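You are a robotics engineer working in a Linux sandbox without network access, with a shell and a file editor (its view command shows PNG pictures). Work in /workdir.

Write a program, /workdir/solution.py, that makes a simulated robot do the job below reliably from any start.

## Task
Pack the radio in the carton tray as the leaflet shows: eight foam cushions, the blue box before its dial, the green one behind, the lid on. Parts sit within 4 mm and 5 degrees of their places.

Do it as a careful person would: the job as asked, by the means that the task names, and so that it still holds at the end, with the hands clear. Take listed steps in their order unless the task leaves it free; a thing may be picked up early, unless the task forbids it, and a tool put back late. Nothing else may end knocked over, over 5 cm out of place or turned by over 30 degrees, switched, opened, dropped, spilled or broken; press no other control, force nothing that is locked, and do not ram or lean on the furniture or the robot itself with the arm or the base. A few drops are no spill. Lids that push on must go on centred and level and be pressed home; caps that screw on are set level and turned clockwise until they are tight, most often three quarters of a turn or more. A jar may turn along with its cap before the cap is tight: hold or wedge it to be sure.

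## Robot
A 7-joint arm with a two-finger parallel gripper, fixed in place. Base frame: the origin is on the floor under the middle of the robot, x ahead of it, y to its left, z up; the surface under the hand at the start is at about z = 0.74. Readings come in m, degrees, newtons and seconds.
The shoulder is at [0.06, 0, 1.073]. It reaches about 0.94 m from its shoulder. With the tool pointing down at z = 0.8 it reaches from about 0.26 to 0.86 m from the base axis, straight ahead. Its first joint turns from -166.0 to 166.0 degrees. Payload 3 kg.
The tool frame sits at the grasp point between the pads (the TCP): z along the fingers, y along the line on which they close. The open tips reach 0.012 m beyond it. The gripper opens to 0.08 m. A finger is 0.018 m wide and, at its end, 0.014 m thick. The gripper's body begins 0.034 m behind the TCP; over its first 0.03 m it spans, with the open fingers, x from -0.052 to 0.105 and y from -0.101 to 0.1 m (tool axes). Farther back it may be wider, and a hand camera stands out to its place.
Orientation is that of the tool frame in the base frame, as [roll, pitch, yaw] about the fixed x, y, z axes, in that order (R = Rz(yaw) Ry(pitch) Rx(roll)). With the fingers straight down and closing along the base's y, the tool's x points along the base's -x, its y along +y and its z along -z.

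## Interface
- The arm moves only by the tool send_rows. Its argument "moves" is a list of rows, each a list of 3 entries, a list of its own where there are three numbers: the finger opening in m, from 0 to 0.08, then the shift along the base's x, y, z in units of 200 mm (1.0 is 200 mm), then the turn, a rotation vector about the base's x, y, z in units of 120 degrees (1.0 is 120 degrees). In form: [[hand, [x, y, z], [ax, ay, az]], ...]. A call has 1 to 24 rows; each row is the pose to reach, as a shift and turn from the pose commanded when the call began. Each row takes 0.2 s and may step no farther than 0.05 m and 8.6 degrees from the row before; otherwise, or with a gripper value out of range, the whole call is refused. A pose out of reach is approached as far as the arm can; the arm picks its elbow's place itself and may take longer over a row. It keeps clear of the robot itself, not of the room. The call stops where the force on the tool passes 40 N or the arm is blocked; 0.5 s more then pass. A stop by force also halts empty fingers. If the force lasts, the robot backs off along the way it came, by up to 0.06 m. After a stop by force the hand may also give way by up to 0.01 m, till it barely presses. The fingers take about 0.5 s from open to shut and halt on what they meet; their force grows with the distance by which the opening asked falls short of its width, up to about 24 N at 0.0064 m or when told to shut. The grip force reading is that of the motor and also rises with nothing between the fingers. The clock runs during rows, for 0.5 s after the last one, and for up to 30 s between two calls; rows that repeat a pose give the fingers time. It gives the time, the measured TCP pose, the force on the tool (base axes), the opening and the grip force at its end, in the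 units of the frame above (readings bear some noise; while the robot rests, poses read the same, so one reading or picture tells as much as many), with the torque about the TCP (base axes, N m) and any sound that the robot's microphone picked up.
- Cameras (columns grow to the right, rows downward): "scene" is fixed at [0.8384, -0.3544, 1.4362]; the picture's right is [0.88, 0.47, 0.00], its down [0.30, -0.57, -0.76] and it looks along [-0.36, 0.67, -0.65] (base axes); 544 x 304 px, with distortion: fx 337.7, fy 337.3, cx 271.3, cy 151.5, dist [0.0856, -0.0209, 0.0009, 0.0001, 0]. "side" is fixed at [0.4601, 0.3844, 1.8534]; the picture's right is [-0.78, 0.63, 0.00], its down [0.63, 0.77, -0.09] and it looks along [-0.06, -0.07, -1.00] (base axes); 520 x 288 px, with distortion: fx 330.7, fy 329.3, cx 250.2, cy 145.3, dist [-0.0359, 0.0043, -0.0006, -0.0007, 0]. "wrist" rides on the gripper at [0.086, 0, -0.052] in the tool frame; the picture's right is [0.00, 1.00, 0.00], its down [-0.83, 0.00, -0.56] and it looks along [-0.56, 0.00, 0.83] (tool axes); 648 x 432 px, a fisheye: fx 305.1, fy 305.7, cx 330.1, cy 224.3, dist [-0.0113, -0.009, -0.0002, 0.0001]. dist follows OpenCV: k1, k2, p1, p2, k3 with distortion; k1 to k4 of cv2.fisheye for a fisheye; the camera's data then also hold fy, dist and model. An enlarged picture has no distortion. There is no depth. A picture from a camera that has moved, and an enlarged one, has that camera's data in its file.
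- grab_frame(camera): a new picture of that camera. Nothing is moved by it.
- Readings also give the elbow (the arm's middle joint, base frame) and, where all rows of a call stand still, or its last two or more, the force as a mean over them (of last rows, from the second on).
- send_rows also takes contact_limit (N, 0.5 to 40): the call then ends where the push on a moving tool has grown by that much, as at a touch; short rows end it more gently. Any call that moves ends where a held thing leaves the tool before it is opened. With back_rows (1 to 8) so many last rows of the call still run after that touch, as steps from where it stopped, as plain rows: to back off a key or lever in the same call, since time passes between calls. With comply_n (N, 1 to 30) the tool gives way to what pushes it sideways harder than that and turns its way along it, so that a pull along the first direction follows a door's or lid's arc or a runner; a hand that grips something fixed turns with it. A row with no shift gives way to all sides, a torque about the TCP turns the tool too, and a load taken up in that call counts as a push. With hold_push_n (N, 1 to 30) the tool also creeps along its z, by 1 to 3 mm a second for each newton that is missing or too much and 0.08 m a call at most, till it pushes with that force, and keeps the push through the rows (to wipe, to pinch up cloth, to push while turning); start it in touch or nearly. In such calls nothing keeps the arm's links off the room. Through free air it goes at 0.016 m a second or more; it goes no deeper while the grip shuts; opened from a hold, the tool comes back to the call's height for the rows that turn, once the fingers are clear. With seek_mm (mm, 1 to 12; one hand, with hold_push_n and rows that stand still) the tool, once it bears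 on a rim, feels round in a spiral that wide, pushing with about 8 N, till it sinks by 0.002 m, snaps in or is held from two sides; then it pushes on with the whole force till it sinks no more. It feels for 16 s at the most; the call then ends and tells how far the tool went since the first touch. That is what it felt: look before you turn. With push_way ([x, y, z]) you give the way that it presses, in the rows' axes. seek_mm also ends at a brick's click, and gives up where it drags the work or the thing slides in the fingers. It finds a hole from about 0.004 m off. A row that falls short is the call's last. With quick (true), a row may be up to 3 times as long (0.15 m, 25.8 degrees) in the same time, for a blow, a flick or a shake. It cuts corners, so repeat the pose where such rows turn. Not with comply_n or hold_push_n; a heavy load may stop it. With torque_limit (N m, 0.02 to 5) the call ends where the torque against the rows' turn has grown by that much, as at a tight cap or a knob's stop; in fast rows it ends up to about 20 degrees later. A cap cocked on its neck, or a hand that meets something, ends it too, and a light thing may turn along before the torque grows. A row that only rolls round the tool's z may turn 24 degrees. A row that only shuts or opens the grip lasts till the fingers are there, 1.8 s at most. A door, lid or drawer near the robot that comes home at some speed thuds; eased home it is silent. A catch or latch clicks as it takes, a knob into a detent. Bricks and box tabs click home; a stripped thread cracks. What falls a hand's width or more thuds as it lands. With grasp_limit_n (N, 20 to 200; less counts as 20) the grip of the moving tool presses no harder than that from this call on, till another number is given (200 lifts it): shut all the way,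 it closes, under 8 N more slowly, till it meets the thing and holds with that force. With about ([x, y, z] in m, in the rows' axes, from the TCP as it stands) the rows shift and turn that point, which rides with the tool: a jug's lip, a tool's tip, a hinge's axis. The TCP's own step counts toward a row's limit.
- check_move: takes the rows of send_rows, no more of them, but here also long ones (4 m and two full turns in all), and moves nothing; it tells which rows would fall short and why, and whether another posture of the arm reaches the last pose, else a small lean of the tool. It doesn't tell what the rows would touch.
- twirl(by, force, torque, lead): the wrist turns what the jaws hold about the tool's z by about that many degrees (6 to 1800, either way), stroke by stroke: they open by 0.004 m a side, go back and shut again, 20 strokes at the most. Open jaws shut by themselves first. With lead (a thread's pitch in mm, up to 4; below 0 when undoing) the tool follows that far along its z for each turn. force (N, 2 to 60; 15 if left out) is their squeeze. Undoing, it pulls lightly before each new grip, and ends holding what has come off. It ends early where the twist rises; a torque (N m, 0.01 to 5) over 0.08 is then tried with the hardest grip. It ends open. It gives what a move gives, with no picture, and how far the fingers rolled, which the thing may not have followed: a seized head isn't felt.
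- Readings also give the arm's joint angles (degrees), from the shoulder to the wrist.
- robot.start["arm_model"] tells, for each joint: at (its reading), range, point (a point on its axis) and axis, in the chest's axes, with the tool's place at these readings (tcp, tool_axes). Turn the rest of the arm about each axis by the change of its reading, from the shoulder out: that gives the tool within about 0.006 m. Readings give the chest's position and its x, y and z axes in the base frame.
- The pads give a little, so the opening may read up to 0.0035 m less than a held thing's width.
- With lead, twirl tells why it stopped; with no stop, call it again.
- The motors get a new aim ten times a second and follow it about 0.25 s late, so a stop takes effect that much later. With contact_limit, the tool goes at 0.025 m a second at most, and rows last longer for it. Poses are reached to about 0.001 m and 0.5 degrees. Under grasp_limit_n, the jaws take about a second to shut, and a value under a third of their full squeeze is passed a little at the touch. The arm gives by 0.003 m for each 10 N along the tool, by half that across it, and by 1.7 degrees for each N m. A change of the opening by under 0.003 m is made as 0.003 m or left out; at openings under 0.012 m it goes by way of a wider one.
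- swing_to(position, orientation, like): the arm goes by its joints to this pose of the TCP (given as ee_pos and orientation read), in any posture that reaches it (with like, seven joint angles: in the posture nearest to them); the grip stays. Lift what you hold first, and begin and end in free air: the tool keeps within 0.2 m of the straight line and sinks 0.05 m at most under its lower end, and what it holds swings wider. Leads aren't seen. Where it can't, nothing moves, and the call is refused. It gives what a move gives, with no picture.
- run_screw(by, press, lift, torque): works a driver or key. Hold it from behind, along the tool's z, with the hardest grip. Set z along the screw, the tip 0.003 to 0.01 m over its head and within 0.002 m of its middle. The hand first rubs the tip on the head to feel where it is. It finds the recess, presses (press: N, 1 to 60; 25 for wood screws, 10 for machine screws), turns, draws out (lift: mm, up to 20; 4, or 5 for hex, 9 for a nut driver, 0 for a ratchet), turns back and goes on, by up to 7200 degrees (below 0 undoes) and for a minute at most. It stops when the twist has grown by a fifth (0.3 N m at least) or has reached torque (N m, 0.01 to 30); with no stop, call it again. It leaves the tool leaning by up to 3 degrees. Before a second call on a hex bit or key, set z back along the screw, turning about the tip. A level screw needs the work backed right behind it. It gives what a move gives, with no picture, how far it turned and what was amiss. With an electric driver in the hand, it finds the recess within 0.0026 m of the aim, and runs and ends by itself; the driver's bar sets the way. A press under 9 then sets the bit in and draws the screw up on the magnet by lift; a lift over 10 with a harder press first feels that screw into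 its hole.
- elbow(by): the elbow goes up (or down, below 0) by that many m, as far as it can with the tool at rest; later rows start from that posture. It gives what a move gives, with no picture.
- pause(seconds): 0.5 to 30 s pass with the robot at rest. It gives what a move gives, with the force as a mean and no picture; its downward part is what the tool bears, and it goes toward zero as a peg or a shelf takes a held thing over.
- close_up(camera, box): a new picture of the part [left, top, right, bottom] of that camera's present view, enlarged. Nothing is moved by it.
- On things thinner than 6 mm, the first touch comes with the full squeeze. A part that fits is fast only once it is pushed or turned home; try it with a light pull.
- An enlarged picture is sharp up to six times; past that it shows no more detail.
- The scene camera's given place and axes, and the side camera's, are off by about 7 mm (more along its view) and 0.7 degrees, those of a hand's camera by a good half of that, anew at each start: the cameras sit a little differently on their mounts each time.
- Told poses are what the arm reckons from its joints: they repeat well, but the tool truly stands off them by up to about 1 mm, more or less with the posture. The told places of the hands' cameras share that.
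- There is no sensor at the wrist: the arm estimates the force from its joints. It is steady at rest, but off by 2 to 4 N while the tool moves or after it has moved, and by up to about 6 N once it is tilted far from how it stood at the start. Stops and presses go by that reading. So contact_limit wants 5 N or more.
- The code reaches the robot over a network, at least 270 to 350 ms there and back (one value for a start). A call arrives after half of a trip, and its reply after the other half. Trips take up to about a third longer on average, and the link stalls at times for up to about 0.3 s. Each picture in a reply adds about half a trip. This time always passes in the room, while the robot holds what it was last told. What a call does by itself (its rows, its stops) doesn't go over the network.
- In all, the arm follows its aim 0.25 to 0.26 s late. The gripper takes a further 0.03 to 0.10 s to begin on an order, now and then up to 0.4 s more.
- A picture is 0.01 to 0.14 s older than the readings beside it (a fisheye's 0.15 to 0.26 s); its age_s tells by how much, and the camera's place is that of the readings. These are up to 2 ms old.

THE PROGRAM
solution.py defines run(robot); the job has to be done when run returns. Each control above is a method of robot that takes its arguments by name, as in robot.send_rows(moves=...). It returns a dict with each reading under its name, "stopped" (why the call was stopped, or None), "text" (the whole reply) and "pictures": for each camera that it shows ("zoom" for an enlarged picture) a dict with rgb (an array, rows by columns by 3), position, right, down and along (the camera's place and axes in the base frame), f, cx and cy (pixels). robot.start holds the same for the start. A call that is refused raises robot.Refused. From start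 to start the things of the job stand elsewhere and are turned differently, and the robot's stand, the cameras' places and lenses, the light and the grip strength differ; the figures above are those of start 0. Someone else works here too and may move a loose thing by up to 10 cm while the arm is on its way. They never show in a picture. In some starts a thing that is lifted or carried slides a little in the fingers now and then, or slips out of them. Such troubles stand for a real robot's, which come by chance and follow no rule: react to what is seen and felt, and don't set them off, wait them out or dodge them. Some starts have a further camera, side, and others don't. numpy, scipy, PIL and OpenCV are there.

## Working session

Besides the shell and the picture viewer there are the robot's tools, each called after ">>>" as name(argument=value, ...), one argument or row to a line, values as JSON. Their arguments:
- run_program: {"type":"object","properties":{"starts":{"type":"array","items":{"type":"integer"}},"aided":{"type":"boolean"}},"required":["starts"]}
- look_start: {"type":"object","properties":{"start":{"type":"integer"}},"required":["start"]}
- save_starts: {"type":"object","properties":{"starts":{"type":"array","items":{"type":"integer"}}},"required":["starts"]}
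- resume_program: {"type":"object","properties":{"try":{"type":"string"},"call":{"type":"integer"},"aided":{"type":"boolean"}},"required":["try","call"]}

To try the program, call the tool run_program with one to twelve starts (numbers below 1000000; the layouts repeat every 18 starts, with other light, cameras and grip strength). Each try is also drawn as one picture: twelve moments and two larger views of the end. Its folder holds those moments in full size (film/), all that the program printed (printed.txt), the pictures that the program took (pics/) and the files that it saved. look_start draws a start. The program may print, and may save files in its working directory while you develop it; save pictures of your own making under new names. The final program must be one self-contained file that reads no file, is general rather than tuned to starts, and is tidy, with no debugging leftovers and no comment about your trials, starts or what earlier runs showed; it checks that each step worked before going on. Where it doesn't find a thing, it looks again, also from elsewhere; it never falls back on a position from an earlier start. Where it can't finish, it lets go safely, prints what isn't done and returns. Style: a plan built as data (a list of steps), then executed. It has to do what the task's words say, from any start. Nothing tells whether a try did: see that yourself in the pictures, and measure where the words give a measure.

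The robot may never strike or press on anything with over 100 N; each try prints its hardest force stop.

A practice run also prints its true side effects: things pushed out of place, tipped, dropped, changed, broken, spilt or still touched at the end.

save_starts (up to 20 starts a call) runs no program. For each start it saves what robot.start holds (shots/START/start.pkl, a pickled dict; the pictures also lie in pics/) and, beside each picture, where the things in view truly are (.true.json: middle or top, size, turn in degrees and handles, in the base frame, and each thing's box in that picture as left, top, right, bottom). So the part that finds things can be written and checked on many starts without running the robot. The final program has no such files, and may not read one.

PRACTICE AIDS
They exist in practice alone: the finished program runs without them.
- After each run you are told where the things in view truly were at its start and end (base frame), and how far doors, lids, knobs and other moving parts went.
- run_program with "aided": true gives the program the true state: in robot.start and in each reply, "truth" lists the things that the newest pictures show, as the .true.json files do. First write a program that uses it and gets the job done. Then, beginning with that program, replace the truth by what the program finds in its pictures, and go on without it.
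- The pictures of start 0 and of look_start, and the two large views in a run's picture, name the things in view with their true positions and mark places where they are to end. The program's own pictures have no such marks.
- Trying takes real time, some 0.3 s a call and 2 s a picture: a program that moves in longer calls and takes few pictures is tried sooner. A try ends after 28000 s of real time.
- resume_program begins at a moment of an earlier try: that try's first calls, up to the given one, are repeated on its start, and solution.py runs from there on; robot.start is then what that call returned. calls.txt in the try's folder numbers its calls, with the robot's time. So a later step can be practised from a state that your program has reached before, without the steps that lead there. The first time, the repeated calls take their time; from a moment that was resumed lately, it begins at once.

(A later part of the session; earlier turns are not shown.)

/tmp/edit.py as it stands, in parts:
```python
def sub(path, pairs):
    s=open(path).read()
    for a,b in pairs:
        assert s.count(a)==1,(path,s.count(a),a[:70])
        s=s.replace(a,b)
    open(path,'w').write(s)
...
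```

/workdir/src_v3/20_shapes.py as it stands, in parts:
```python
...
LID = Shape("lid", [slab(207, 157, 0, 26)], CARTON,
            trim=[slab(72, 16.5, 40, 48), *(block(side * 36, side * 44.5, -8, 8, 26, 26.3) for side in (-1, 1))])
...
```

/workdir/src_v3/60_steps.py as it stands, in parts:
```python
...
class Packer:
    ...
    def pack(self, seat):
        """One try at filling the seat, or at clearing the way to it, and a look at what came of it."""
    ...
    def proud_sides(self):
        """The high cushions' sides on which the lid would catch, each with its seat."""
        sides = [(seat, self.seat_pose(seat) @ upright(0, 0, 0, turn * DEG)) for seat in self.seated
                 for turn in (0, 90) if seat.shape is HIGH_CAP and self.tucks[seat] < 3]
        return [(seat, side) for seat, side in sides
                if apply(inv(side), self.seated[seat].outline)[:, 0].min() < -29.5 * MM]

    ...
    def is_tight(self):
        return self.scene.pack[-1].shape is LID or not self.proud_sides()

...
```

```bash
cd /workdir && cat src/50_scene.py
```

```text
# ---------------------------------------------------------------- the scene

ROUGHLY = freedom((6, 6, 3), (0.2, 0.2, 4))
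NEARBY = freedom((8, 8, 4), (2, 2, 5))
LEVEL = freedom((3, 3, 0.4), (0.15, 0.15, 1.5))
CLOSELY = freedom((1.2, 1.2, 0.4), (0.15, 0.15, 0.8))
UNMOVED = freedom((0.3, 0.3, 0.3), (0.1, 0.1, 0.15))
STAYED = freedom((0.15, 1.2, 0.15), (1, 0.1, 1))
SLID = freedom((3, 1.2, 4), (1, 3, 1))
GOOD_SCORE, POOR_SCORE = 0.55, 0.3
BOARD_Z = TABLE_Z + 10 * MM
LOOKOUT_Z = 1.11
HOVER = 0.05
# Rounds of places to look from, as degrees round the robot and metres from it.
LOOKOUTS = ([(80, 0.64), (65, 0.48), (45, 0.6), (25, 0.48), (10, 0.66), (-10, 0.55)],
            [(100, 0.55), (75, 0.5), (55, 0.7), (35, 0.42), (25, 0.7), (0, 0.45), (-20, 0.68), (-45, 0.55)],
            [(130, 0.55), (90, 0.7), (55, 0.45), (40, 0.72), (10, 0.55), (-5, 0.72), (-70, 0.55), (-105, 0.55)])
# Degrees of heading, metres and degrees of pitch from which the tray is seen to calibrate the camera.
STATIONS = ((-70, 0.3, 0), (-10, 0.22, -12), (45, 0.33, 15), (105, 0.22, 0), (165, 0.3, 0), (45, 0.24, -20))
HAND_POINTS = np.concatenate([np.mgrid[low[0]:high[0]:9j, low[1]:high[1]:17j, low[2]:high[2]:3j].reshape(3, -1).T
                              for low, high in HAND])
WRIST_POINTS = 0.065 * unit(np.array(list(itertools.product((-1, 0, 1), (-1, 0, 1), (-1, 0)))))


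@functools.cache
def finger_points(opening):
    return edges_of(finger_blocks(opening), 3 * MM).points


def is_clear(tools, opening, obstacles, aside, above, load=()):
    """Whether the hand, with the points of its load, keeps these margins from the obstacles and the boards."""
    bulk = np.vstack([points for tool in tools
                      for points in (apply(tool, np.vstack([HAND_POINTS, *load])), wrist_of(tool)[0] + WRIST_POINTS)])
    fingers = np.vstack([apply(tool, finger_points(opening)) for tool in tools])
    return (bulk[:, 2].min() > BOARD_Z + above and fingers[:, 2].min() > TABLE_Z - 2 * MM
            and not touches(np.vstack([bulk, fingers]), obstacles, aside, above))


def collides(part, others):
    """Whether the part would fill some of the same space as one of the others."""
    def enters(first, second):
        points = apply(inv(second.pose) @ first.pose, first.shape.core)
        return inside(points, second.shape.body + [[3 * MM], [-3 * MM]]).any()

    return any(enters(part, other) or enters(other, part) for other in others)


class Scene:
    """Knows where the parts are (loose, held or in the pack, which begins with the tray) and moves among them."""

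    def __init__(self, robot, shapes):
        self.robot = robot
        self.arm = Arm(robot)
        self.mount = inv(self.arm.tool) @ told_pose(robot.start["pictures"]["wrist"])
        self.skew = np.eye(4)
        self.names = Counter(shape.name for shape in shapes)
        self.loose, self.pack, self.places, self.racks = [], [], [], {}
        self.held = self.grip = self.grip_width = None

    def standing(self, *but):
        return [part for part in self.loose + self.pack if part not in but]

    def obstacles(self, *but):
        return self.standing(*but) + list(self.racks.values())

    def missing(self):
        return self.names - Counter(part.shape.name for part in self.standing())

    def go_high(self, goal):
        """Rises clear of everything and swings to a pose up there, which also untwists the arm."""
        if self.arm.aim[2, 3] < LOOKOUT_Z - 0.02:
            self.arm.move(raised(self.arm.aim, LOOKOUT_Z - self.arm.aim[2, 3]))
        return self.arm.swing(goal)

    def travel(self, goal):
        """Goes up, across and down to the goal, no higher than the parts on the way call for."""
        if self.arm.twisted and not self.held:
            self.go_high(tool_at(around(bearing(goal[:3, 3]), 0.55, LOOKOUT_Z), bearing(goal[:3, 3])))
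        start = self.arm.aim
        load = [apply(inv(self.grip), self.held.shape.edges.points)] if self.held else []
        for height in np.arange(min(start[2, 3], goal[2, 3]), 1.3, 0.01):
            ends = [raised(end, max(height - end[2, 3], 0)) for end in (start, goal)]
            if is_clear(waypoints(*ends, 0.02), self.arm.opening, self.obstacles(), 15 * MM, 12 * MM, load):
                break
        if self.held:
            return self.arm.move(*ends) and self.arm.move(goal, touch=12)
        return self.arm.move(*ends, goal)

    def look(self):
        picture = self.robot.grab_frame(camera="wrist")["pictures"]["wrist"]
        return [View(picture, self.arm.width, self.mount, self.skew)]

    def look_at(self, target, distance, headings, pitches=(0, -10, -20, -30)):
        """The view of the target from the first of the headings and pitches that the arm can take, if any."""
        in_view = apply(self.mount, distance * np.array([0, -np.sin(8 * DEG), np.cos(8 * DEG)]))
        for pitch, heading in itertools.product(np.multiply(pitches, DEG), headings):
            tool = tool_at(target - apply(tool_at((0, 0, 0), heading, pitch), in_view), heading, pitch)
            if reachable(tool, 0.31) and is_clear([tool], self.arm.opening, self.obstacles(), 15 * MM, 20 * MM):
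                return self.look() if self.travel(tool) else []
        return []

    def look_round(self, target, distance, yaw, pitches=(-10, -20, 0, -30)):
        """Two views of the target, along or square to that yaw, from as near the robot's side as can be."""
        headings = yaw + np.arange(4) * 90 * DEG
        views = []
        for heading in sorted(headings, key=lambda heading: abs(wrap(heading - bearing(target) - 10 * DEG))):
            if len(views) < 2:
                views += self.look_at(target, distance, heading + np.array([0, 20, -20]) * DEG, pitches)
        return views

    def missing_shapes(self):
        """What the missing parts can look like; at the start, nothing has fallen over yet."""
        return [shape for shape in SHAPES if shape.name in self.missing() and (self.pack or shape not in LYING)]

    def adopt(self, fits, views):
        """Adds the fitted parts, the most evident first. With a calibrated camera, all views have to bear them out."""
        for found in sorted(fits, key=evidence, reverse=True):
            part, = found.parts
            if found.score > 0.5 and part.shape.name in self.missing() and not collides(part, self.standing()):
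                found = fit(views, [part], self.standing(), NEARBY) if self.pack else found
                if found.score > 0.5 and part.middle[2] > TABLE_Z:
                    self.loose += found.parts

    def discover(self, views):
        """Adds the missing parts that the views show: those that stand level, and then any that lie tilted."""
        self.adopt([recognise([view], Part(shape, place), self.standing(), ROUGHLY)
                    for view, shape in itertools.product(views, self.missing_shapes())
                    for place in spot(view, shape, 8 if shape in CAPS else 3)
                    if not collides(Part(shape, place), self.standing())], views)
        if self.pack and len(views) > 1:
            self.adopt([recognise(views, Part(shape, place), self.standing(), NEARBY)
                        for shape in self.missing_shapes() for place in spot_fallen(views, shape, self.standing(), 3)],
                       views)

    def survey(self):
        """Looks over the table, each time from other places, until no part is missing."""
        for lookouts in LOOKOUTS:
            if not self.missing():
                return
            tools = [tool_at(around(azimuth * DEG, radius, LOOKOUT_Z), azimuth * DEG, 12 * DEG)
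                     for azimuth, radius in lookouts]
            if norm(tools[-1] - self.arm.aim) < norm(tools[0] - self.arm.aim):
                tools.reverse()
            self.discover([view for tool in tools if self.go_high(tool) for view in self.look()])

    def search_round(self, place, guesses=()):
        """Looks for the missing parts near a place where one was last known to be, and then all over the table."""
        headings = bearing(place) + np.add.outer([-60, 0, 60], [0, 30, -30]) * DEG
        views = [view for choices in headings for view in self.look_at((*place[:2], BOARD_Z), 0.38, choices)]
        if self.pack:
            self.see_group(views, self.pack, (CLOSELY, ROUGHLY))
        self.adopt([recognise(views, guess, self.standing(), NEARBY) for guess in guesses], views)
        self.discover(views)
        self.survey()

    def inspect(self, part):
        """Looks closely at a loose part, across its corners, and returns it as it is seen, or None if it is gone."""
        views = self.look_round(part.middle, 0.12 + norm(part.shape.size), yaw_of(part.pose) + 45 * DEG)
        self.loose.remove(part)
        found = recognise(views, part, self.standing(), NEARBY)
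        if found.score < GOOD_SCORE:
            self.search_round(part.middle)
            return None
        part, = found.parts
        if lean_of(part.pose) < 2 * DEG:
            part, = fit(views, [Part(part.shape, levelled(part.pose, part.pose[2, 3]))], self.standing(), CLOSELY).parts
        self.loose.append(part)
        return part

    def locate(self, name, order=lambda part: 0):
        """The first loose part of that name in the given order, freshly seen, or None if it had to be sought anew."""
        if all(part.shape.name != name for part in self.loose):
            self.survey()
        known = [part for part in self.loose if part.shape.name == name]
        if not known:
            raise Trouble(f"no {name} is to be seen")
        return self.inspect(min(known, key=order))

    def begin(self):
        """Finds the parts, and by the tray how the camera sits on the hand."""
        tray = self.locate(TRAY.name)
        if not tray:
            return
        views = [view for turn, distance, pitch in STATIONS
                 for view in self.look_at(tray.middle, distance, [bearing(tray.middle) + turn * DEG], [pitch])]
        skew = calibrate(views, tray)
        if skew is None:
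            return
        self.skew = skew
        if tray := self.inspect(tray):
            self.loose.remove(tray)
            self.pack = [Part(TRAY, levelled(tray.pose, TABLE_Z))]
            self.places = [Part(part.shape, levelled(part.pose, BOARD_Z)) for part in self.loose]

    def beyond(self, point):
        """How far the point lies outside the stretch of table on which parts have stood."""
        outlines = np.vstack([part.outline[:, :2] for part in self.places + self.pack])
        return max(-cv2.pointPolygonTest(cv2.convexHull(outlines.astype(np.float32)), point[:2], True), 0)

    def take(self, part, taken, width):
        """Notes that the fingers hold the part, which counts as taken from now on, where it is that wide."""
        self.loose.remove(part)
        self.held, self.grip, self.grip_width = taken, inv(taken.pose) @ self.arm.tool, width
        self.arm.loaded = True
        if part.shape is LID and part.pose[2, 3] < BOARD_Z + 5 * MM:
            self.places.append(Part(LID, levelled(part.pose, BOARD_Z)))
        if part.shape in BOXES:
            self.racks.setdefault(part.shape, Part(RACK, raised(part.pose, -2 * MM)))

    def let_go(self):
        """Opens the fingers just enough, lifts the hand and returns the part as it was left."""
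        arm = self.arm
        arm.loaded = False
        arm.set_fingers(min(self.grip_width + 12 * MM, WIDE_OPEN))
        part, self.held = Part(self.held.shape, arm.tool @ inv(self.grip)), None
        arm.move(raised(arm.aim, HOVER), step=0.02)
        return part

    def squashed(self):
        """The held part as it looks: a soft one shrinks as a whole along the line on which the fingers close."""
        share = min((self.arm.width + 0.6 * MM) / self.grip_width, 1) if self.held.shape.soft else 1
        return Part(self.held.shape, self.arm.tool @ np.diag([1, share, 1, 1]) @ inv(self.grip))

    def see_held(self, views):
        """Updates the grip and tells whether the held part was seen; it has slid only if that fits clearly better."""
        stretch = 0.6 * MM / self.arm.width if self.held.shape.soft else 1e-5
        spreads = [np.r_[spread[:6], stretch] for spread in (STAYED, SLID)]
        found = fit_warily(views, [self.squashed()], self.standing(), spreads, self.arm.tool)
        if found.score > GOOD_SCORE:
            self.grip = self.grip @ inv(pose(found.change[:3], found.change[3:6]))
        return found.score > POOR_SCORE

    def see_group(self, views, group, spreads, least=GOOD_SCORE):
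        """Updates the places of parts that stand together, and tells whether they were seen."""
        middle = raised(group[0].pose, np.mean([part.middle[2] for part in group]) - group[0].pose[2, 3])
        others = self.standing(*group) + ([self.squashed()] if self.held else [])
        found = fit_warily(views, group, others, spreads, middle)
        if found.score < least or found.count < 80:
            return False
        for part in group:
            part.pose = motion(middle, found.change * (1, 1, 0, 0, 0, 1, 0)) @ part.pose
        return True

    def see_pack(self, pitch):
        """Two views in which the pack is seen; if it isn't where it was, it is sought from above first."""
        for distance, least in ((0.36, GOOD_SCORE), (0.42, GOOD_SCORE), (None, POOR_SCORE)):
            yaw = yaw_of(self.pack[0].pose)
            middle = np.mean([part.middle for part in self.pack], axis=0)
            views = self.look_round(middle, 0.28, yaw + 45 * DEG, (pitch, -20, 0, -30))
            if self.see_group(views, self.pack, (CLOSELY, ROUGHLY), least):
                return views
            if distance:
                self.find_pack(self.look_round(middle, distance, yaw, (10, 0, -10)))
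        raise Trouble("the pack isn't to be seen")

    def find_pack(self, views):
        """Moves the pack to where the views best bear it out, going by the tray's rim or the radio's top."""
        moves = [np.eye(4)]
        for view, base in itertools.product(views, [part for part in self.pack if part.shape in (TRAY, RADIO)]):
            for place in spot(view, base.shape, 3, base.pose[2, 3]):
                yaw = yaw_of(base.pose) + wrap(yaw_of(place) - yaw_of(base.pose), np.pi)
                if norm(place[:3, 3] - base.pose[:3, 3]) < 0.15:
                    moves.append(upright(*place[:3, 3], yaw) @ inv(base.pose))
        best = max([fit(views, moved(self.pack, move), self.loose, ROUGHLY) for move in moves], key=evidence)
        for part, seen in zip(self.pack, best.parts):
            part.pose = levelled(seen.pose, part.pose[2, 3])
```

```bash
cd /workdir && cat src/30_vision.py; cat build.sh
```

```text
# ---------------------------------------------------------------- seeing

Fit = namedtuple("Fit", "parts score count change", defaults=[None])
BLURS = (4.0, 2.0, 1.0)
FEWEST_POINTS = 12


def freedom(shift, turn, stretch=1e-5):
    """How far a pose may be off: millimetres along and degrees about each axis, and a share of its width."""
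    return np.r_[np.multiply(shift, MM), np.multiply(turn, DEG), stretch]


def sample(image, pixels):
    places = pixels.reshape(-1, pixels.shape[-2], 2).astype(np.float32)
    values = cv2.remap(image, places, None, cv2.INTER_LINEAR, borderMode=cv2.BORDER_REPLICATE)
    return values.reshape(pixels.shape[:-1] + image.shape[2:])


def doubled(normals):
    """Directions at twice their angle, so that opposite ones are alike."""
    return np.stack([normals[..., 0] ** 2 - normals[..., 1] ** 2, 2 * normals[..., 0] * normals[..., 1]], axis=-1)


def hue_of(rgb):
    logs = np.log(rgb + 12)
    return logs[..., [0, 2]] - logs[..., [1]]


def likeness(rgb, shape):
    """1 where the colour is the shape's, falling to 0 for other colours."""
    hue = hue_of(rgb)
    return np.clip(1 - norm(hue - np.clip(hue, *shape.colour), axis=-1) / 0.06, 0, 1).astype(np.float32)


def grain_of(rgb):
    """The doubled normal of the edge at each pixel: of length 1 at a clear edge, short in a plain area."""
    layers = np.dstack([np.log(rgb.mean(axis=2) + 30), 1.5 * hue_of(cv2.GaussianBlur(rgb, None, 0.8))])
    slopes = np.stack([cv2.Sobel(layers, -1, 1, 0), cv2.Sobel(layers, -1, 0, 1)], axis=-1) / 8
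    return doubled(slopes).sum(axis=2) / ((slopes ** 2).sum(axis=(2, 3))[..., None] + 0.015 ** 2)


def told_pose(picture):
    axes = np.column_stack([picture["right"], picture["down"], picture["along"]])
    return pose(picture["position"], Rotation.from_matrix(axes).as_rotvec())


class View:
    """A picture of the wrist camera, which is told to sit at mount on the tool and is off that by skew."""

    def __init__(self, picture, opening, mount, skew):
        self.rgb = cv2.GaussianBlur(picture["rgb"].astype(np.float32), None, 0.6)
        self.focus = np.array([picture["f"], picture["fy"]])
        self.centre = np.array([picture["cx"], picture["cy"]])
        self.bend = np.r_[picture["dist"][3::-1], 1]
        self.told = told_pose(picture)
        self.camera = self.told @ skew
        self.tool = self.told @ inv(mount)
        self.hand = np.vstack([finger_blocks(opening), HAND[:1]])
        grain = grain_of(self.rgb)
        self.grain = {blur: cv2.GaussianBlur(grain, None, blur) for blur in BLURS}

    def project(self, points, camera=None):
        local = apply(inv(self.camera if camera is None else camera), points)
        angle = np.arctan2(norm(local[..., :2], axis=-1), local[..., 2]).clip(max=1.3)
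        return self.centre + self.focus * unit(local[..., :2]) * (angle * np.polyval(self.bend, angle ** 2))[..., None]

    def ahead(self, level):
        """The x and y at which the camera's axis meets that level."""
        eye, along = self.camera[:3, 3], self.camera[:3, 2]
        return eye[:2] + along[:2] * (level - eye[2]) / along[2]

    def shows(self, points, parts=()):
        """Which points are in the picture, hidden neither by the hand nor by one of the parts."""
        pixels = self.project(points)
        shown = ((pixels > 4) & (pixels < np.subtract(self.rgb.shape[1::-1], 5))).all(axis=1)
        shown &= norm((pixels - self.centre) / self.focus, axis=1) < 56 * DEG
        for frame, blocks in [(self.tool, self.hand)] + [(part.pose, part.shape.blocks) for part in parts]:
            back = inv(frame)
            shown[shown] = ~blocked(apply(back, points[shown]), apply(back, self.camera[:3, 3]), blocks)
        return shown

    def edges(self, part, everything):
        """The part's edge points that are in view; a rounded edge is seen where the line of sight grazes it."""
        points, along, first, second, convex = part.shape.edges
        rays = apply(inv(part.pose), self.camera[:3, 3]) - points
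        facing = np.column_stack([(unit(rays) * first).sum(axis=1), (unit(rays) * second).sum(axis=1)])
        outline = convex & (facing.prod(axis=1) < 0)
        outward = unit(np.where(outline[:, None], abs(facing[:, 1:]) * first + abs(facing[:, :1]) * second,
                                first + second))
        seen = outline | (facing.min(axis=1) > 0.05)
        seen &= self.shows(apply(part.pose, points + 0.2 * MM * (first + second)), everything)
        points = apply(part.pose, points + part.shape.rounding[:, None] * (outward - first - second))[seen]
        pixels = self.project(points)
        ways = unit(self.project(points + MM * along[seen] @ part.pose[:3, :3].T) - pixels)
        blur = 0.5 * part.shape.rounding * ~outline * self.focus[0] / norm(rays, axis=1)
        return points, pixels, ways[:, ::-1] * (1, -1), blur[seen]


@dataclass
class Sight:
    """Edge points in a view: their pixels, their edges' normals there, and how blurred those are."""
    view: View
    points: np.ndarray
    pixels: np.ndarray
    normals: np.ndarray
    blur: np.ndarray

    def agreement(self, blur=BLURS[-1], shifts=0):
        """For each point, how well the picture has an edge there that runs the right way."""
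        return (sample(self.view.grain[blur], self.pixels + shifts) * doubled(self.normals)).sum(axis=-1)

    def snapped(self, reach):
        """The pixels moved across their edges onto the picture's, without those that meet none."""
        steps = np.arange(-reach - 1, reach + 1.1, 0.5)
        across = self.pixels[:, None] + steps[:, None] * self.normals[:, None]
        ways = self.normals[:, None, ::-1] * (1, -1)
        lines = np.mean([sample(self.view.rgb, across + side * ways) for side in (-3, -1.5, 0, 1.5, 3)], axis=0)
        slope = norm(lines[:, 2:] - lines[:, :-2], axis=-1) / (norm(lines.mean(axis=1), axis=-1)[:, None] + 50)
        before, here, after = slope[:, :-2], slope[:, 1:-1], slope[:, 2:]
        peaks = ((here >= before) & (here > after)) * here * np.exp(-2 * (steps[2:-2] / reach) ** 2)
        best = np.arange(len(peaks)), peaks.argmax(axis=1)
        offsets = steps[2:-2][best[1]] + 0.25 * ((after - before) / (abs(2 * here - before - after) + 1e-9))[best]
        pixels = self.pixels + offsets[:, None] * self.normals
        blur = np.hypot(self.blur, 0.03 / (here[best] + 1e-9))
        met = peaks[best] > 0.01
        return Sight(self.view, self.points[met], pixels[met], self.normals[met], blur[met])

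    def shifts(self, move, camera=None):
        return self.view.project(apply(move, self.points), camera) - self.pixels

    def misfit(self, move, camera=None):
        return (self.shifts(move, camera) * self.normals).sum(axis=1) / np.hypot(0.8, self.blur)


def sights_of(views, parts, others):
    """What each of the views shows of the parts, if that is enough to go by."""
    sights = [Sight(view, *map(np.concatenate, zip(*[view.edges(part, [*parts, *others]) for part in parts])))
              for view in views]
    return [sight for sight in sights if len(sight.points) >= FEWEST_POINTS]


def best_change(errors, spread, first):
    """The change, expected to be of about the size of spread, that makes all errors but the stray ones small."""
    def costs(scaled):
        gaps = errors(scaled * spread)
        return np.r_[np.sign(gaps) * np.sqrt(np.log1p(gaps ** 2)), scaled]

    return least_squares(costs, first / spread, xtol=1e-4, ftol=1e-4, max_nfev=25).x * spread


def search(sights, spread, frame):
    """Tries many changes of pose, ever closer to those that agree best with the pictures."""
    slopes = [(sight, 10 * np.array([sight.shifts(motion(frame, change)) for change in np.diag(spread / 10)]))
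              for sight in sights]
    across = np.hstack([(slope * sight.normals).sum(axis=2) for sight, slope in slopes])
    pixels_moved = np.sqrt((across ** 2).mean(axis=1)) + 1e-6
    random = np.random.default_rng(0)
    tries = np.vstack([0 * spread, random.normal(size=(1500, len(spread)))])
    for blur in np.repeat(BLURS, 2):
        scores = np.hstack([sight.agreement(blur, np.tensordot(tries, slope, 1)) for sight, slope in slopes])
        best = tries[np.argsort(0.003 * (tries ** 2).sum(axis=1) - scores.mean(axis=1))[:30]]
        jitter = random.normal(size=(600, len(spread))) * np.minimum(0.6 * blur / pixels_moved, 0.4)
        tries = np.vstack([best, np.repeat(best, 20, axis=0) + jitter])
    return best[0] * spread


def judge(views, parts, others):
    """Scores parts where they are taken to be, from 0 to 1, by their edges and their upper faces' colour."""
    sights = sights_of(views, parts, others)
    if not sights:
        return Fit(parts, 0.0, 0)
    colours = []
    for view, part in itertools.product(views, parts):
        skin = apply(part.pose, part.shape.skin)
        colours.extend(likeness(sample(view.rgb, view.project(skin)), part.shape)[view.shows(skin, [*parts, *others])])
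    colour = min(np.mean(colours) / 0.6, 1) if len(colours) > 3 else 1
    agreement = np.concatenate([sight.agreement() for sight in sights])
    return Fit(parts, agreement.mean() * colour, len(agreement))


def evidence(found):
    """Grows with each edge point that the pictures bear out and falls with each that they don't."""
    return (found.score - 0.35) * found.count


def fit(views, parts, others, spread, frame=None):
    """Moves the parts, as one body and by about spread along the frame's axes, to where the pictures have them."""
    frame = parts[0].pose if frame is None else frame
    change = 0 * spread
    for reach in (None, 4, 3, 2):
        back = inv(motion(frame, change))
        sights = sights_of(views, moved(parts, motion(frame, change)), others)
        if sights and reach is None:
            change = search(sights, spread, frame)
        elif sights:
            sights = [sight.snapped(reach) for sight in sights]
            change = best_change(lambda new: np.hstack([sight.misfit(motion(frame, new) @ back) for sight in sights]),
                                 spread, change)
    return judge(views, moved(parts, motion(frame, change)), others)._replace(change=change)


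def fit_warily(views, parts, others, spreads, frame):
    """The fit within the first, narrow spread, unless that within the second is clearly better."""
    narrow, wide = [fit(views, parts, others, spread, frame) for spread in spreads]
    return wide if wide.score > narrow.score + 0.03 else narrow


def guises(part):
    """What else a part with this outline could be: a cushion opens up or down, towards any corner."""
    if part.shape in CAPS:
        return [Part(shape, part.pose @ upright(0, 0, 0, turn * 90 * DEG)) for shape in CAPS for turn in range(4)]
    return [part] + [Part(part.shape, part.pose @ upright(0, 0, 0, np.pi))] * (part.shape in LYING)


def recognise(views, part, others, spread):
    """Fits a loose part, then takes the guise that the pictures bear out best."""
    found = fit(views, [part], others, spread)
    likeliest = sorted(guises(found.parts[0]), key=lambda guise: -evidence(judge(views, [guise], others)))
    return max([fit(views, [guise], others, spread / 3) for guise in likeliest[:2]], key=evidence)


def spot(view, shape, count, ground=TABLE_Z + 5 * MM):
    """Likely poses of such a part at that height, found by its top face in a picture redrawn as from above."""
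    step = max(shape.size[0] / 45, 2 * MM)
    level = ground + shape.size[2]
    eye, along = view.camera[:3, 3], view.camera[:3, 2]
    extent = np.arange(-1.1, 1.1, step / (eye[2] - level)) * (eye[2] - level)
    x, y = np.meshgrid(*[extent + eye[axis] + along[axis] * (eye[2] - level) for axis in (0, 1)])
    places = np.dstack([x, y, np.full_like(x, level)])
    blurred = cv2.GaussianBlur(view.rgb, None, 0.3 * step * view.focus[0] / (eye[2] - level))
    above = sample(blurred, view.project(places))
    shown = view.shows(places.reshape(-1, 3)).reshape(x.shape).astype(np.float32)
    grain = cv2.GaussianBlur(grain_of(above), None, 1.0) * shown[..., None]
    layers = [grain[..., 0], grain[..., 1], likeness(above, shape) * shown]

    outline = abs(shape.edges.points[:, 2] - shape.size[2]) < 0.5 * MM
    radius = int(norm(shape.size[:2]) / 2 / step) + 1
    cells = np.dstack([*np.meshgrid(*[np.arange(-radius, radius + 1) * step] * 2), np.zeros((2 * radius + 1,) * 2)])
    yaws = np.arange(0, shape.period, 6 * DEG)
    scores = []
    for yaw in yaws:
        turn = upright(0, 0, 0, yaw)
        columns, rows = (apply(turn, shape.edges.points[outline])[:, :2] / step + radius).round().astype(int).T
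        rim = np.zeros(cells.shape[:2] + (2,))
        np.add.at(rim, (rows, columns), -doubled(apply(turn, shape.edges.along[outline])) / outline.sum())
        face = (abs(apply(inv(turn), cells)[..., :2]) < shape.size[:2] / 2 - step).all(axis=-1)
        first, second, colour = (cv2.filter2D(layer, -1, kernel, borderType=cv2.BORDER_CONSTANT)
                                 for layer, kernel in zip(layers, (rim[..., 0], rim[..., 1], face / face.sum())))
        scores.append((first + second) * colour)
    best, best_yaw = np.max(scores, axis=0), yaws[np.argmax(scores, axis=0)]
    poses = []
    while len(poses) < count and best.max() > 0.12:
        peak = np.unravel_index(best.argmax(), best.shape)
        poses.append(upright(x[peak], y[peak], ground, best_yaw[peak]))
        best[np.hypot(x - x[peak], y - y[peak]) < 0.4 * shape.size[1]] = 0
    return poses


def likely_middles(views, shape, others, random):
    """Points over the table, and their odds of being the middle of a blob of the shape's colour in the views."""
    count = (300, 1000)
    heights = TABLE_Z + shape.size.min() / 2 + random.exponential(0.03, count)
    middles = np.dstack([*random.uniform(-0.35, 0.35, (2, *count)), heights])
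    middles[..., :2] += random.choice([view.ahead(TABLE_Z) for view in views], count)
    odds, sightings = np.ones(count), np.zeros(count)
    for view in views:
        colour = likeness(view.rgb, shape)
        blobs = cv2.GaussianBlur(colour, None, 5) - cv2.GaussianBlur(colour, None, norm(shape.size) * view.focus[0])
        shown = view.shows(middles.reshape(-1, 3), others).reshape(count)
        odds[shown] *= 0.1 + 5 * sample(blobs, view.project(middles))[shown].clip(min=0)
        sightings += shown
    odds = (odds * (sightings > 1) + 1e-9).ravel()
    return middles.reshape(-1, 3), odds / odds.sum()


def spot_fallen(views, shape, others, count):
    """Likely poses of a part that may lie tilted: random tries, the best of which climb to where they fit."""
    points, along, first, second, _ = edges_of(np.array([[-shape.size / 2, shape.size / 2]]), 1)

    def scores(tries, blur):
        turns = Rotation.from_rotvec(tries[:, 3:]).as_matrix().transpose(0, 2, 1)
        places = tries[:, None, :3] + points @ turns
        total = 0
        for view in views:
            rays = view.camera[:3, 3] - places
            seen = np.maximum(((first @ turns) * rays).sum(axis=-1), ((second @ turns) * rays).sum(axis=-1)) > 0
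            pixels = view.project(places)
            ways = unit(view.project(places + MM * along @ turns) - pixels)
            total -= (sample(view.grain[blur], pixels) * doubled(ways) * seen[..., None]).sum(axis=(1, 2))
        return total

    random = np.random.default_rng(0)
    turns = Rotation.random(200000, random_state=random)
    turns = turns[turns.apply((0, 0, 1))[:, 2] > np.cos(55 * DEG)].as_rotvec()
    middles, odds = likely_middles(views, shape, others, random)
    tries = np.hstack([random.choice(middles, len(turns), p=odds), turns])
    best = tries[np.argsort(-np.hstack([scores(some, BLURS[0]) for some in np.array_split(tries, 10)]))[:250]]
    for blur in np.repeat(BLURS, (4, 2, 1)):
        jitter = blur * MM * np.repeat([1, 2.5 / norm(shape.size)], 3) * random.normal(size=(20, len(best), 6))
        tries = best + jitter * np.linspace(0, 1.5, 20)[:, None, None]
        results = scores(tries.reshape(-1, 6), blur).reshape(20, -1)
        best = tries[results.argmax(axis=0), np.arange(len(best))]
    best = best[np.argsort(-results.max(axis=0))]
    poses = []
    while len(poses) < count and len(best):
        poses.append(pose(best[0, :3], best[0, 3:]) @ pose((0, 0, -shape.size[2] / 2)))
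        best = best[norm(best[:, :3] - best[0, :3], axis=1) > 15 * MM]
    return poses


def calibrate(views, tray):
    """The camera's skew on its mount that makes views of the tray from several sides agree."""
    sights = []
    for view in views:
        found = fit([view], [tray], [], freedom((5, 5, 4), (0.5, 0.5, 1.5)))
        if found.score > 0.6:
            sights.append((sights_of([view], found.parts, [])[0].snapped(2), inv(found.parts[0].pose)))
    if len(sights) < 4:
        return None
    level = levelled(tray.pose, TABLE_Z)

    def errors(change):
        skew, tray_pose = pose(change[:3], change[3:6]), level @ upright(*change[6:8], 0, change[8])
        return np.hstack([sight.misfit(tray_pose @ back, sight.view.told @ skew) for sight, back in sights])

    change = best_change(errors, np.r_[freedom((4, 4, 6), (0.5, 0.5, 0.5))[:6], 0.01, 0.01, 3 * DEG], np.zeros(9))
    return pose(change[:3], change[3:6]) if np.median(abs(errors(change))) < 0.8 else None


#!/bin/bash
cd /workdir; cat src/*.py > solution.py
[ "$1" != final ] && cat dev/hook.py >> solution.py
[ -n "$2" ] && cat $2 >> solution.py
python -c "import ast;ast.parse(open('solution.py').read())" && wc -l solution.py
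```

```bash
cd /workdir && cat /tmp/edit.py; python - <<'E'
import sys; sys.path.insert(0,'/tmp')
from edit import *
sub('src/60_steps.py', [("return self.scene.pack[-1].shape is LID or not self.proud_sides()", "return any(seat.shape is LID for seat in self.seated) or not self.proud_sides()")])
E
./build.sh final; cat dev/hook.py
```

```text
def sub(path, pairs):
    s=open(path).read()
    for a,b in pairs:
        assert s.count(a)==1,(path,s.count(a),a[:70])
        s=s.replace(a,b)
    open(path,'w').write(s)
def between(path, start, end, new):
    s=open(path).read(); assert s.count(start)==1,(start,s.count(start)); i=s.index(start); j=s.index(end,i+1)
    open(path,'w').write(s[:i]+new+s[j:])
1435 solution.py


# ======== development hooks
import time as _time, pickle as _pickle, traceback as _tb, sys as _sys
np.set_printoptions(precision=1, suppress=True, linewidth=200)
_LOG = open('log.txt', 'w'); _S = {'n': 0, 'truth': [], 'calls': 0, 't': 0, 'views': [], 'k': 0}
def _log(*a):
    print(f"[{_S['calls']} {_S['t']:.0f}s]", *a, file=_LOG, flush=True)
_KIND = {'shallow carton tray': 'tray', 'red table radio': 'radio', 'blue lead box': 'blue box', 'green aerial box': 'green box', 'carton lid with a handle': 'lid', 'foam cushion cap': 'cushion'}
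_ALL = SHAPES + [RACK]
_NAMES = dict(zip(_ALL, 'tray radio lid low high blue green blueflat blueedge greenflat greenedge rack'.split())); _SH = {v: k for k, v in _NAMES.items()}
_short = _NAMES.get
def _pk(P): return [(_NAMES[p.shape], p.pose.copy()) for p in P]
def _up(L): return [Part(_SH[n], p) for n, p in L]
def _d(a, b):
    e = inv(b) @ a
    return f"{e[:3, 3] / MM}{turn_of(e) / DEG}"
def _vs(part, views):
    L = [x for v in views for x in v.rec['truth'] if _KIND.get(x['name']) == part.shape.name]
    if not L or abs(np.linalg.det(part.pose) - 1) > 1e-3: return ''
    c = apply(part.pose, (0, 0, part.shape.blocks[:, 1, 2].max() / 2))
    x = min(L, key=lambda x: norm(c - x['centre']))
    return f"vs {(c - x['centre']) / MM} yaw {wrap(yaw_of(part.pose) - x['yaw'] * DEG, np.pi / 2) / DEG:.1f} tilt {lean_of(part.pose) / DEG:.1f}/{x['tilt']}"
class _Robot:
    def __init__(self, robot):
        self._r = robot; self.start = robot.start; self.Refused = robot.Refused
    def __getattr__(self, name):
        def call(**k):
            row = name == 'send_rows' and _S.get('meddle') and _S['meddle'](k)
            if row:
                w = min(_S['packer'].scene.grip_width + 0.012, 0.08); rows = [list(x) for x in k['moves'][:row + 1]]
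                for x in rows[-2:]: x[0] = w
                self._r.send_rows(moves=rows); _S['calls'] += 1; k = dict(moves=[[w, [0, 0, 0], [0, 0, 0]]] * 2)
            r = getattr(self._r, name)(**k); _S['calls'] += 1
            if row: r['stopped'] = 'MEDDLE the held thing left the tool'
            pass; _S['t'] = r.get('t', _S['t'])
            if name == 'send_rows' and _S.get('film') and _S['film']():
                f = self._r.grab_frame(camera='wrist'); _S['calls'] += 1; _S.setdefault('frames', []).append((f"{_S['calls']} w{r['gripper_width'] * 1000:.1f} F{np.array(r['contact_force'])}", cv2.imencode('.png', f['pictures']['wrist']['rgb'])[1]))
            if name == 'elbow' or (name == 'send_rows' and abs(r['joint angles'][2]) > 70): _log(name, 'JOINTS', r['joint angles'], r['elbow'])
            if 'out of reach' in r['text'] and name == 'send_rows': _log('SHORT', r['ee_pos'], [l for l in r['text'].split('\n') if 'out of reach' in l])
            if name == 'grab_frame': _S['truth'] = r.get('truth') or []
            elif r.get('stopped') or 'heard' in r['text'] or 'ound' in r['text']:
                _log('STOP', (r.get('stopped') or '').split(';')[0].replace('the force on the tool changed by as much as was asked','touch').replace('stopped in ',''), np.array(r['ee_pos']) * 1000, 'F', r['contact_force'], 'w', r['gripper_width'], *[l for l in r['text'].split('\n') if 'ound' in l or 'heard' in l])
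            return r
        return call
_view_init = View.__init__
def _vi(self, picture, opening, mount, skew):
    _view_init(self, picture, opening, mount, skew); _S['n'] += 1; self.n = _S['n']; sc = _S.get('scene')
    self.rec = dict(n=self.n, call=_S['calls'], pic={k: v for k, v in picture.items() if k != 'rgb'}, png=cv2.imencode('.png', picture['rgb'])[1], opening=opening, mount=mount, skew=skew, truth=_S['truth'], fits=[], standing=_pk(sc.standing()) if sc else [], who=_sys._getframe(3).f_code.co_name)
    _S['views'].append(self.rec)
View.__init__ = _vi
def _noting(name, skip):
    old = globals()[name]
    def new(views, parts, others, spread, *frame):
        f = old(views, parts, others, spread, *frame); fr = _sys._getframe(1)
        while fr.f_code.co_name.startswith('<'): fr = fr.f_back
        who = fr.f_code.co_name
        if who not in skip and views:
            parts = parts if isinstance(parts, list) else [parts]
            for v in views: v.rec['fits'].append(dict(who=who, parts=_pk(parts), others=_pk(others), spread=spread, frame=frame, found=_pk(f.parts), score=f.score, views=[v.n for v in views]))
            _log(f"  v{'+'.join(str(v.n) for v in views)} {who} {_short(f.parts[0].shape)}x{len(parts)} {f.score:.2f}/{f.count} moved", _d(f.parts[0].pose, parts[0].pose) if not frame else f"{f.change[:3] / MM}{f.change[3:6] / DEG}", _vs(f.parts[0], views))
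        return f
    globals()[name] = new
_noting('fit', ('recognise', 'calibrate', 'fit_warily', 'find_pack')); _noting('recognise', ('discover', 'find_fallen')); _noting('fit_warily', ())
def _wrapm(cls, name, after, before=None):
    if not hasattr(cls, name): return
    old = getattr(cls, name)
    def new(self, *a, **k):
        if before: before(self, *a)
        r = old(self, *a, **k)
        if after: after(self, r, *a)
        return r
    setattr(cls, name, new)
_wrapm(Scene, 'discover', lambda s, r, *a: _log('discover', len(s.loose), [(_short(p.shape), (p.middle * 1000).round().astype(int).tolist(), round(lean_of(p.pose) / DEG)) for p in s.loose[-2:]], 'missing', dict(s.missing())))
_wrapm(Scene, 'begin', lambda s, r: _log('skew', s.skew[:3, 3] / MM, turn_of(s.skew) / DEG))
_wrapm(Arm, 'set_fingers', lambda s, r, o: o or _log(f'fingers {o * 1000:.0f} -> {s.width * 1000:.1f} F {s.force}'))
_wrapm(Packer, 'choose', lambda s, r, part, seat, o: part in s.scene.loose and _log('CHOOSE', _short(part.shape), seat.place, r and (r.hold.tips, f"head {wrist_turn(part.pose @ r.stance @ r.grip) / DEG:.0f} pitch {np.arcsin(r.grip[2, 0]) / DEG:.0f}")))
_wrapm(Packer, 'is_seated', lambda s, r, seat, views: r or _log('SEATED False', _short(seat.shape), seat.place))
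_wrapm(Packer, 'lower', lambda s, r, seat, hold: _log('lower', r, _d(s.arm.tool @ inv(s.scene.grip), s.seat_pose(seat, hold.offset)), s.arm.force))
_wrapm(Packer, 'shove', lambda s, r, p: _log('DRAGGED to', p.middle * 1000, f'lean {lean_of(s.arm.aim) / DEG:.0f}'), lambda s, p: _log('DRAGGED from', _short(p.shape), p.middle * 1000, f'tilt {lean_of(p.pose) / DEG:.0f}'))
_wrapm(Packer, 'transfer', None, lambda s, p, c, new: _log('TRANSFER', _short(p.shape), (p.middle * 1000).round(), '->', _short(new.shape), f"lean {lean_of(p.pose @ c.stance @ c.grip) / DEG:.0f} head {wrist_turn(p.pose @ c.stance @ c.grip) / DEG:.0f}"))
_wrapm(Packer, 'set_down', None, lambda s, place: _log('SETDOWN', place[:3, 3] * 1000, f"lean {lean_of(place @ s.scene.grip) / DEG:.0f} head {wrist_turn(place @ s.scene.grip) / DEG:.0f}"))
_wrapm(Scene, 'find_pack', lambda s, r, v: _log('FINDPACK', s.pack[0].middle * 1000))
def _err(s, r, *a):
    if _sys._getframe(2).f_code.co_name == 'lower': _log('  err', (s.tool[:3, 3] - a[-1][:3, 3]) / MM, turn_of(s.tool @ inv(a[-1])) / DEG)
_wrapm(Arm, 'move', _err)
def _near(s, r, place, *g):
    _log('NEAR', (place * 1000).round(), [(x['name'][:6], (np.array(x['centre']) * 1000).round().astype(int).tolist(), x['tilt']) for x in _S['truth'] if norm(np.array(x['centre'][:2]) - place[:2]) < 0.13 and 'board' not in x['name']])
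_wrapm(Scene, 'search_round', _near)
_wrapm(Scene, 'look', lambda s, r: _S.update(scene=s))
_SEATS = {st.arguments[0]: n for n, st in enumerate(PLAN) if st.arguments}
def _save(packer, name):
    sc = packer.scene; _S['k'] += 1
    _pickle.dump(dict(call=_S['calls'], mount=sc.mount, skew=sc.skew, loose=_pk(sc.loose), pack=_pk(sc.pack), racks={_NAMES[k]: v.pose for k, v in sc.racks.items()}, vacated=_pk(sc.places), dial=packer.dial_known, arm={k: v for k, v in vars(sc.arm).items() if k != 'robot'}, seated=[(_SEATS[s], sc.pack.index(p)) for s, p in packer.seated.items()]), open(f"state{_S['k']}.pkl", 'wb'))
    _log('STEP', _S['k'], name)
def _restore(packer, st):
    sc = packer.scene
    sc.mount, sc.skew, sc.loose, sc.pack, sc.racks, sc.places, packer.dial_known = st['mount'], st['skew'], _up(st['loose']), _up(st['pack']), {_SH[k]: Part(RACK, v) for k, v in st['racks'].items()}, _up(st['vacated']), st['dial']
    vars(sc.arm).update(st['arm']); sc.places = sc.places + [Part(p.shape, levelled(p.pose, BOARD_Z)) for p in sc.loose if len(sc.places) < 12]; packer.seated = {PLAN[n].arguments[0]: sc.pack[i] for n, i in st['seated']}
_wrapm(Packer, '__init__', lambda s, r, *a: (_S.update(packer=s), _S.get('resume') and (_restore(s, _S['resume']), _S.get('review') and s.review())))
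def _wrap_step(step):
    def action(packer, *a):
        _save(packer, step.name)
        if 'tuck' in step.name: _log('TUCK', [(seat.place[3], round(apply(inv(side), packer.seated[seat].outline)[:, 0].min() / MM + 28, 1)) for seat, side in packer.proud_sides()])
        if step.name == _S.get('until'): raise Trouble('dev stop')
        _S['step'] = step.name
        return _S.get('override', {}).get(step.name, step.action)(packer, *a)
    return step._replace(action=action)
PLAN = [_wrap_step(step) for step in PLAN]
def _score(robot):
    T = {}
    for cam in ('scene', 'wrist'):
        for x in robot.grab_frame(camera=cam).get('truth') or []: T[x['name'], tuple(np.round(x['centre'], 3))] = x
    T = list(T.values()); tray = [x for x in T if 'tray' in x['name']]
    if not tray: return
    tray = tray[0]; F = inv(upright(*tray['centre'][:2], 0, tray['yaw'] * DEG)); out = {}
    for x in T:
        n = _KIND.get(x['name']); c = apply(F, x['centre']) / MM
        if n in (None, 'tray'): continue
        if n == 'cushion': n = 'low' if c[2] < 800 else 'high'
        g = {'low': (71, 46, 771.7), 'high': (71, 46, 842), 'radio': (0, 0, 815), 'blue box': (0, 65, 803.7), 'green box': (0, 65, 803.7), 'lid': (0, 0, 872)}[n]
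        out.setdefault(n[:5], []).append(f"{norm(abs(c) - g):.1f}" + ('' if n == 'high' else f"/{abs(wrap(x['yaw'] - tray['yaw'], 90)):.0f}") + (f"T{x['tilt']}" if abs(wrap(x['tilt'], 90)) > 1 else ''))
    _log('SCORE', *[k + ' ' + ','.join(v) for k, v in out.items()])
def _dropper(chance, seed=0):
    st = dict(held=None, steps=set())
    def meddle(k):
        sc = _S['packer'].scene
        if 'rng' not in st: st['rng'] = np.random.default_rng(int(abs(sc.arm.tool[:3, 3]).sum() * 1e5) + seed)
        if sc.held is None or not sc.arm.loaded: return 0
        if sc.held is not st['held']:
            st.update(held=sc.held, n=0, go=_S['step'] not in st['steps'] and st['rng'].random() < chance.get(_S['step'].split()[0], 0), when=st['rng'].choice([2, 2, 2, 2, 3])); st['steps'].add(_S['step'])
        st['n'] += 1
        if st['go'] and st['n'] == st['when']: return int(st['rng'].integers(1, max(len(k['moves']), 2)))
    return meddle
_run = run
def print(*a, file=None, **k):
    import builtins
    builtins.print(*a, file=file, **k)
    if file is None: _log('PRINT', *a)
def run(robot):
    t = _time.time()
    try:
        r = _Robot(robot)
        if robot.start['t'] > 1:
            _S['resume'] = _pickle.load(open(RESUME, 'rb')); r.start = dict(robot.start, **r.grab_frame(camera='wrist'))
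        _run(r)
    except Exception: _tb.print_exc(file=_LOG); print(_tb.format_exc()[-300:])
    try: _score(robot)
    except Exception: _tb.print_exc(file=_LOG)
    _log('END real', round(_time.time() - t), 'cpu', round(_time.process_time()))
    _pickle.dump(_S.get('frames', []), open('frames.pkl', 'wb'))
    _pickle.dump(_S['views'], open('views.pkl', 'wb'))
```

```bash
cd /workdir && ./build.sh dev
```

```text
1587 solution.py
```

>>> run_program(
  starts=[58],
  aided=true,
)

```text
start 58: the program ran to its end; ended at 1482 s after 533 calls; force stops 0; side effects: cushion on the floor; picture: runs/033_start58/film.png
truly, at the start (base frame, m): shallow carton tray middle [0.579, 0.498, 0.757], turned -44.0 degrees; foam cushion cap middle [0.188, 0.628, 0.777], turned -41.0 degrees; foam cushion cap middle [0.257, 0.568, 0.777], turned 49.0 degrees; foam cushion cap middle [0.326, 0.507, 0.777], turned 139.0 degrees; foam cushion cap middle [0.392, 0.582, 0.777], turned -131.0 degrees; foam cushion cap middle [0.323, 0.643, 0.777], turned -179.0 degrees; foam cushion cap middle [0.254, 0.703, 0.777], turned -85.0 degrees; foam cushion cap middle [0.389, 0.718, 0.777], turned 7.0 degrees; foam cushion cap middle [0.458, 0.657, 0.777], turned 93.0 degrees; red table radio middle [0.681, 0.18, 0.802], turned 132.0 degrees; blue lead box middle [0.76, 0.109, 0.811], turned 47.0 degrees; green aerial box middle [0.792, 0.079, 0.811], turned 47.0 degrees; carton lid with a handle middle [0.859, 0.262, 0.773], turned -26.0 degrees; board for foam cushions middle [0.336, 0.658, 0.744], turned -41.0 degrees
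truly, at the end (base frame, m): shallow carton tray middle [0.579, 0.497, 0.757], turned -44.0 degrees; foam cushion cap middle [0.496, 0.513, 0.772], turned -44.0 degrees; foam cushion cap middle [0.56, 0.579, 0.772], turned -134.0 degrees; foam cushion cap middle [0.662, 0.481, 0.772], turned 136.0 degrees; foam cushion cap middle [0.598, 0.415, 0.772], turned 136.0 degrees; foam cushion cap middle [0.497, 0.514, 0.842], turned 62.0 degrees; foam cushion cap middle [0.66, 0.481, 0.842], turned -134.0 degrees; foam cushion cap middle [0.598, 0.416, 0.842], turned 69.0 degrees; foam cushion cap middle [-0.391, 0.417, 0.028], turned -149.0 degrees; red table radio middle [0.579, 0.498, 0.815], turned -44.0 degrees; blue lead box middle [0.534, 0.45, 0.804], turned 136.0 degrees; green aerial box middle [0.623, 0.543, 0.804], turned 136.0 degrees; carton lid with a handle middle [0.859, 0.262, 0.773], turned -26.0 degrees
Stopped because no cushion is to be seen. Not done: high cushion 4, lid
```

```bash
cd /workdir && ls runs | tail -3 && grep -n -E "STEP|STOP|NEAR|SEATED|PRINT|TRANSFER|DRAGGED|SCORE|JOINTS" runs/033_start58/log.txt | cut -c1-230 | tail -50
```

```text
032_start55
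032_start56
033_start58
1:[0 0s] STEP 1 find the tray
7:[34 96s] STEP 2 low cushion 1
13:[46 124s] STOP row 6: the held thing left the tool [491.8 564.1 872. ] F [-1.0, -0.4, -0.3] w 0.0
18:[54 140s] NEAR [470. 567. 850.] [('shallo', [579, 498, 757], 0), ('foam c', [430, 493, 768], 90), ('foam c', [458, 657, 777], 90)]
20:[58 155s] STEP 3 low cushion 1
33:[80 200s] STEP 4 low cushion 2
42:[97 242s] STOP row 2: touch [539.4 585.3 794.5] F [0.0, -1.1, 2.2] w 0.0081
48:[104 256s] STEP 5 low cushion 3
57:[119 290s] STOP row 2: touch [494.3 540.7 793.8] F [-1.4, -0.9, 2.4] w 0.0081
64:[126 303s] STEP 6 low cushion 4
68:[130 314s] TRANSFER high [431. 494. 768.] -> high lean 0 head -65
73:[141 343s] STOP row 1: touch [327.4 505.4 802.2] F [0.5, -0.3, 0.7] w 0.0266
78:[147 355s] STEP 7 low cushion 4
82:[151 367s] TRANSFER high [458. 658. 777.] -> high lean 0 head -55
86:[158 390s] STOP row 12: the held thing left the tool [246.7 573.6 876.8] F [-0.1, -1.6, 0.6] w 0.0
87:[159 392s] STOP  [246.8 573.6 876.8] F [-0.1, -1.4, 0.7] w 0.0684 heard: thud
97:[205 554s] NEAR [249. 573. 850.] [('foam c', [325, 506, 777], 90), ('foam c', [323, 643, 777], 90)]
98:[209 600s] elbow JOINTS [14.8, 29.7, 27.9, 100.2, -7.2, 47.0, -47.4] [0.2628, 0.094, 1.3109]
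103:[212 605s] STEP 8 low cushion 4
107:[216 615s] TRANSFER high [325. 506. 777.] -> low lean 55 head -116
111:[226 650s] elbow JOINTS [45.7, 44.4, 18.6, 83.2, -5.1, 88.5, -164.5] [0.2349, 0.2171, 1.2442]
113:[231 658s] STOP row 1: touch [338.8 520.4 804.3] F [-0.4, -0.7, 0.0] w 0.0266
118:[238 674s] STEP 9 low cushion 4
127:[254 712s] STOP row 2: touch [620.8 411.6 794.1] F [-0.7, -0.3, 2.3] w 0.0081
135:[261 726s] STEP 10 radio
152:[284 776s] STEP 11 find the dial
154:[286 781s] STEP 12 blue box
172:[311 832s] STEP 13 green box
191:[336 887s] STEP 14 high cushion 1
207:[363 953s] STEP 15 high cushion 2
224:[390 1019s] STEP 16 high cushion 3
230:[401 1046s] STOP row 9: the held thing left the tool [420.3 656.5 936.9] F [-2.1, 0.0, -0.2] w 0.0 heard: thud
239:[448 1205s] NEAR [420. 654. 911.] [('foam c', [383, 716, 777], 180)]
246:[454 1254s] STEP 17 high cushion 3
264:[482 1323s] STEP 18 high cushion 4
268:[521 1448s] PRINT Stopped because no cushion is to be seen. Not done: high cushion 4, lid
269:[522 1480s] SCORE low 0.4/0,0.5/0,0.4/0,0.5/0,1161.5/15 high 1.3,2.0,1.4 radio 1.0/0 blue  0.4/0 green 1.4/0 lid 378.7/18
```

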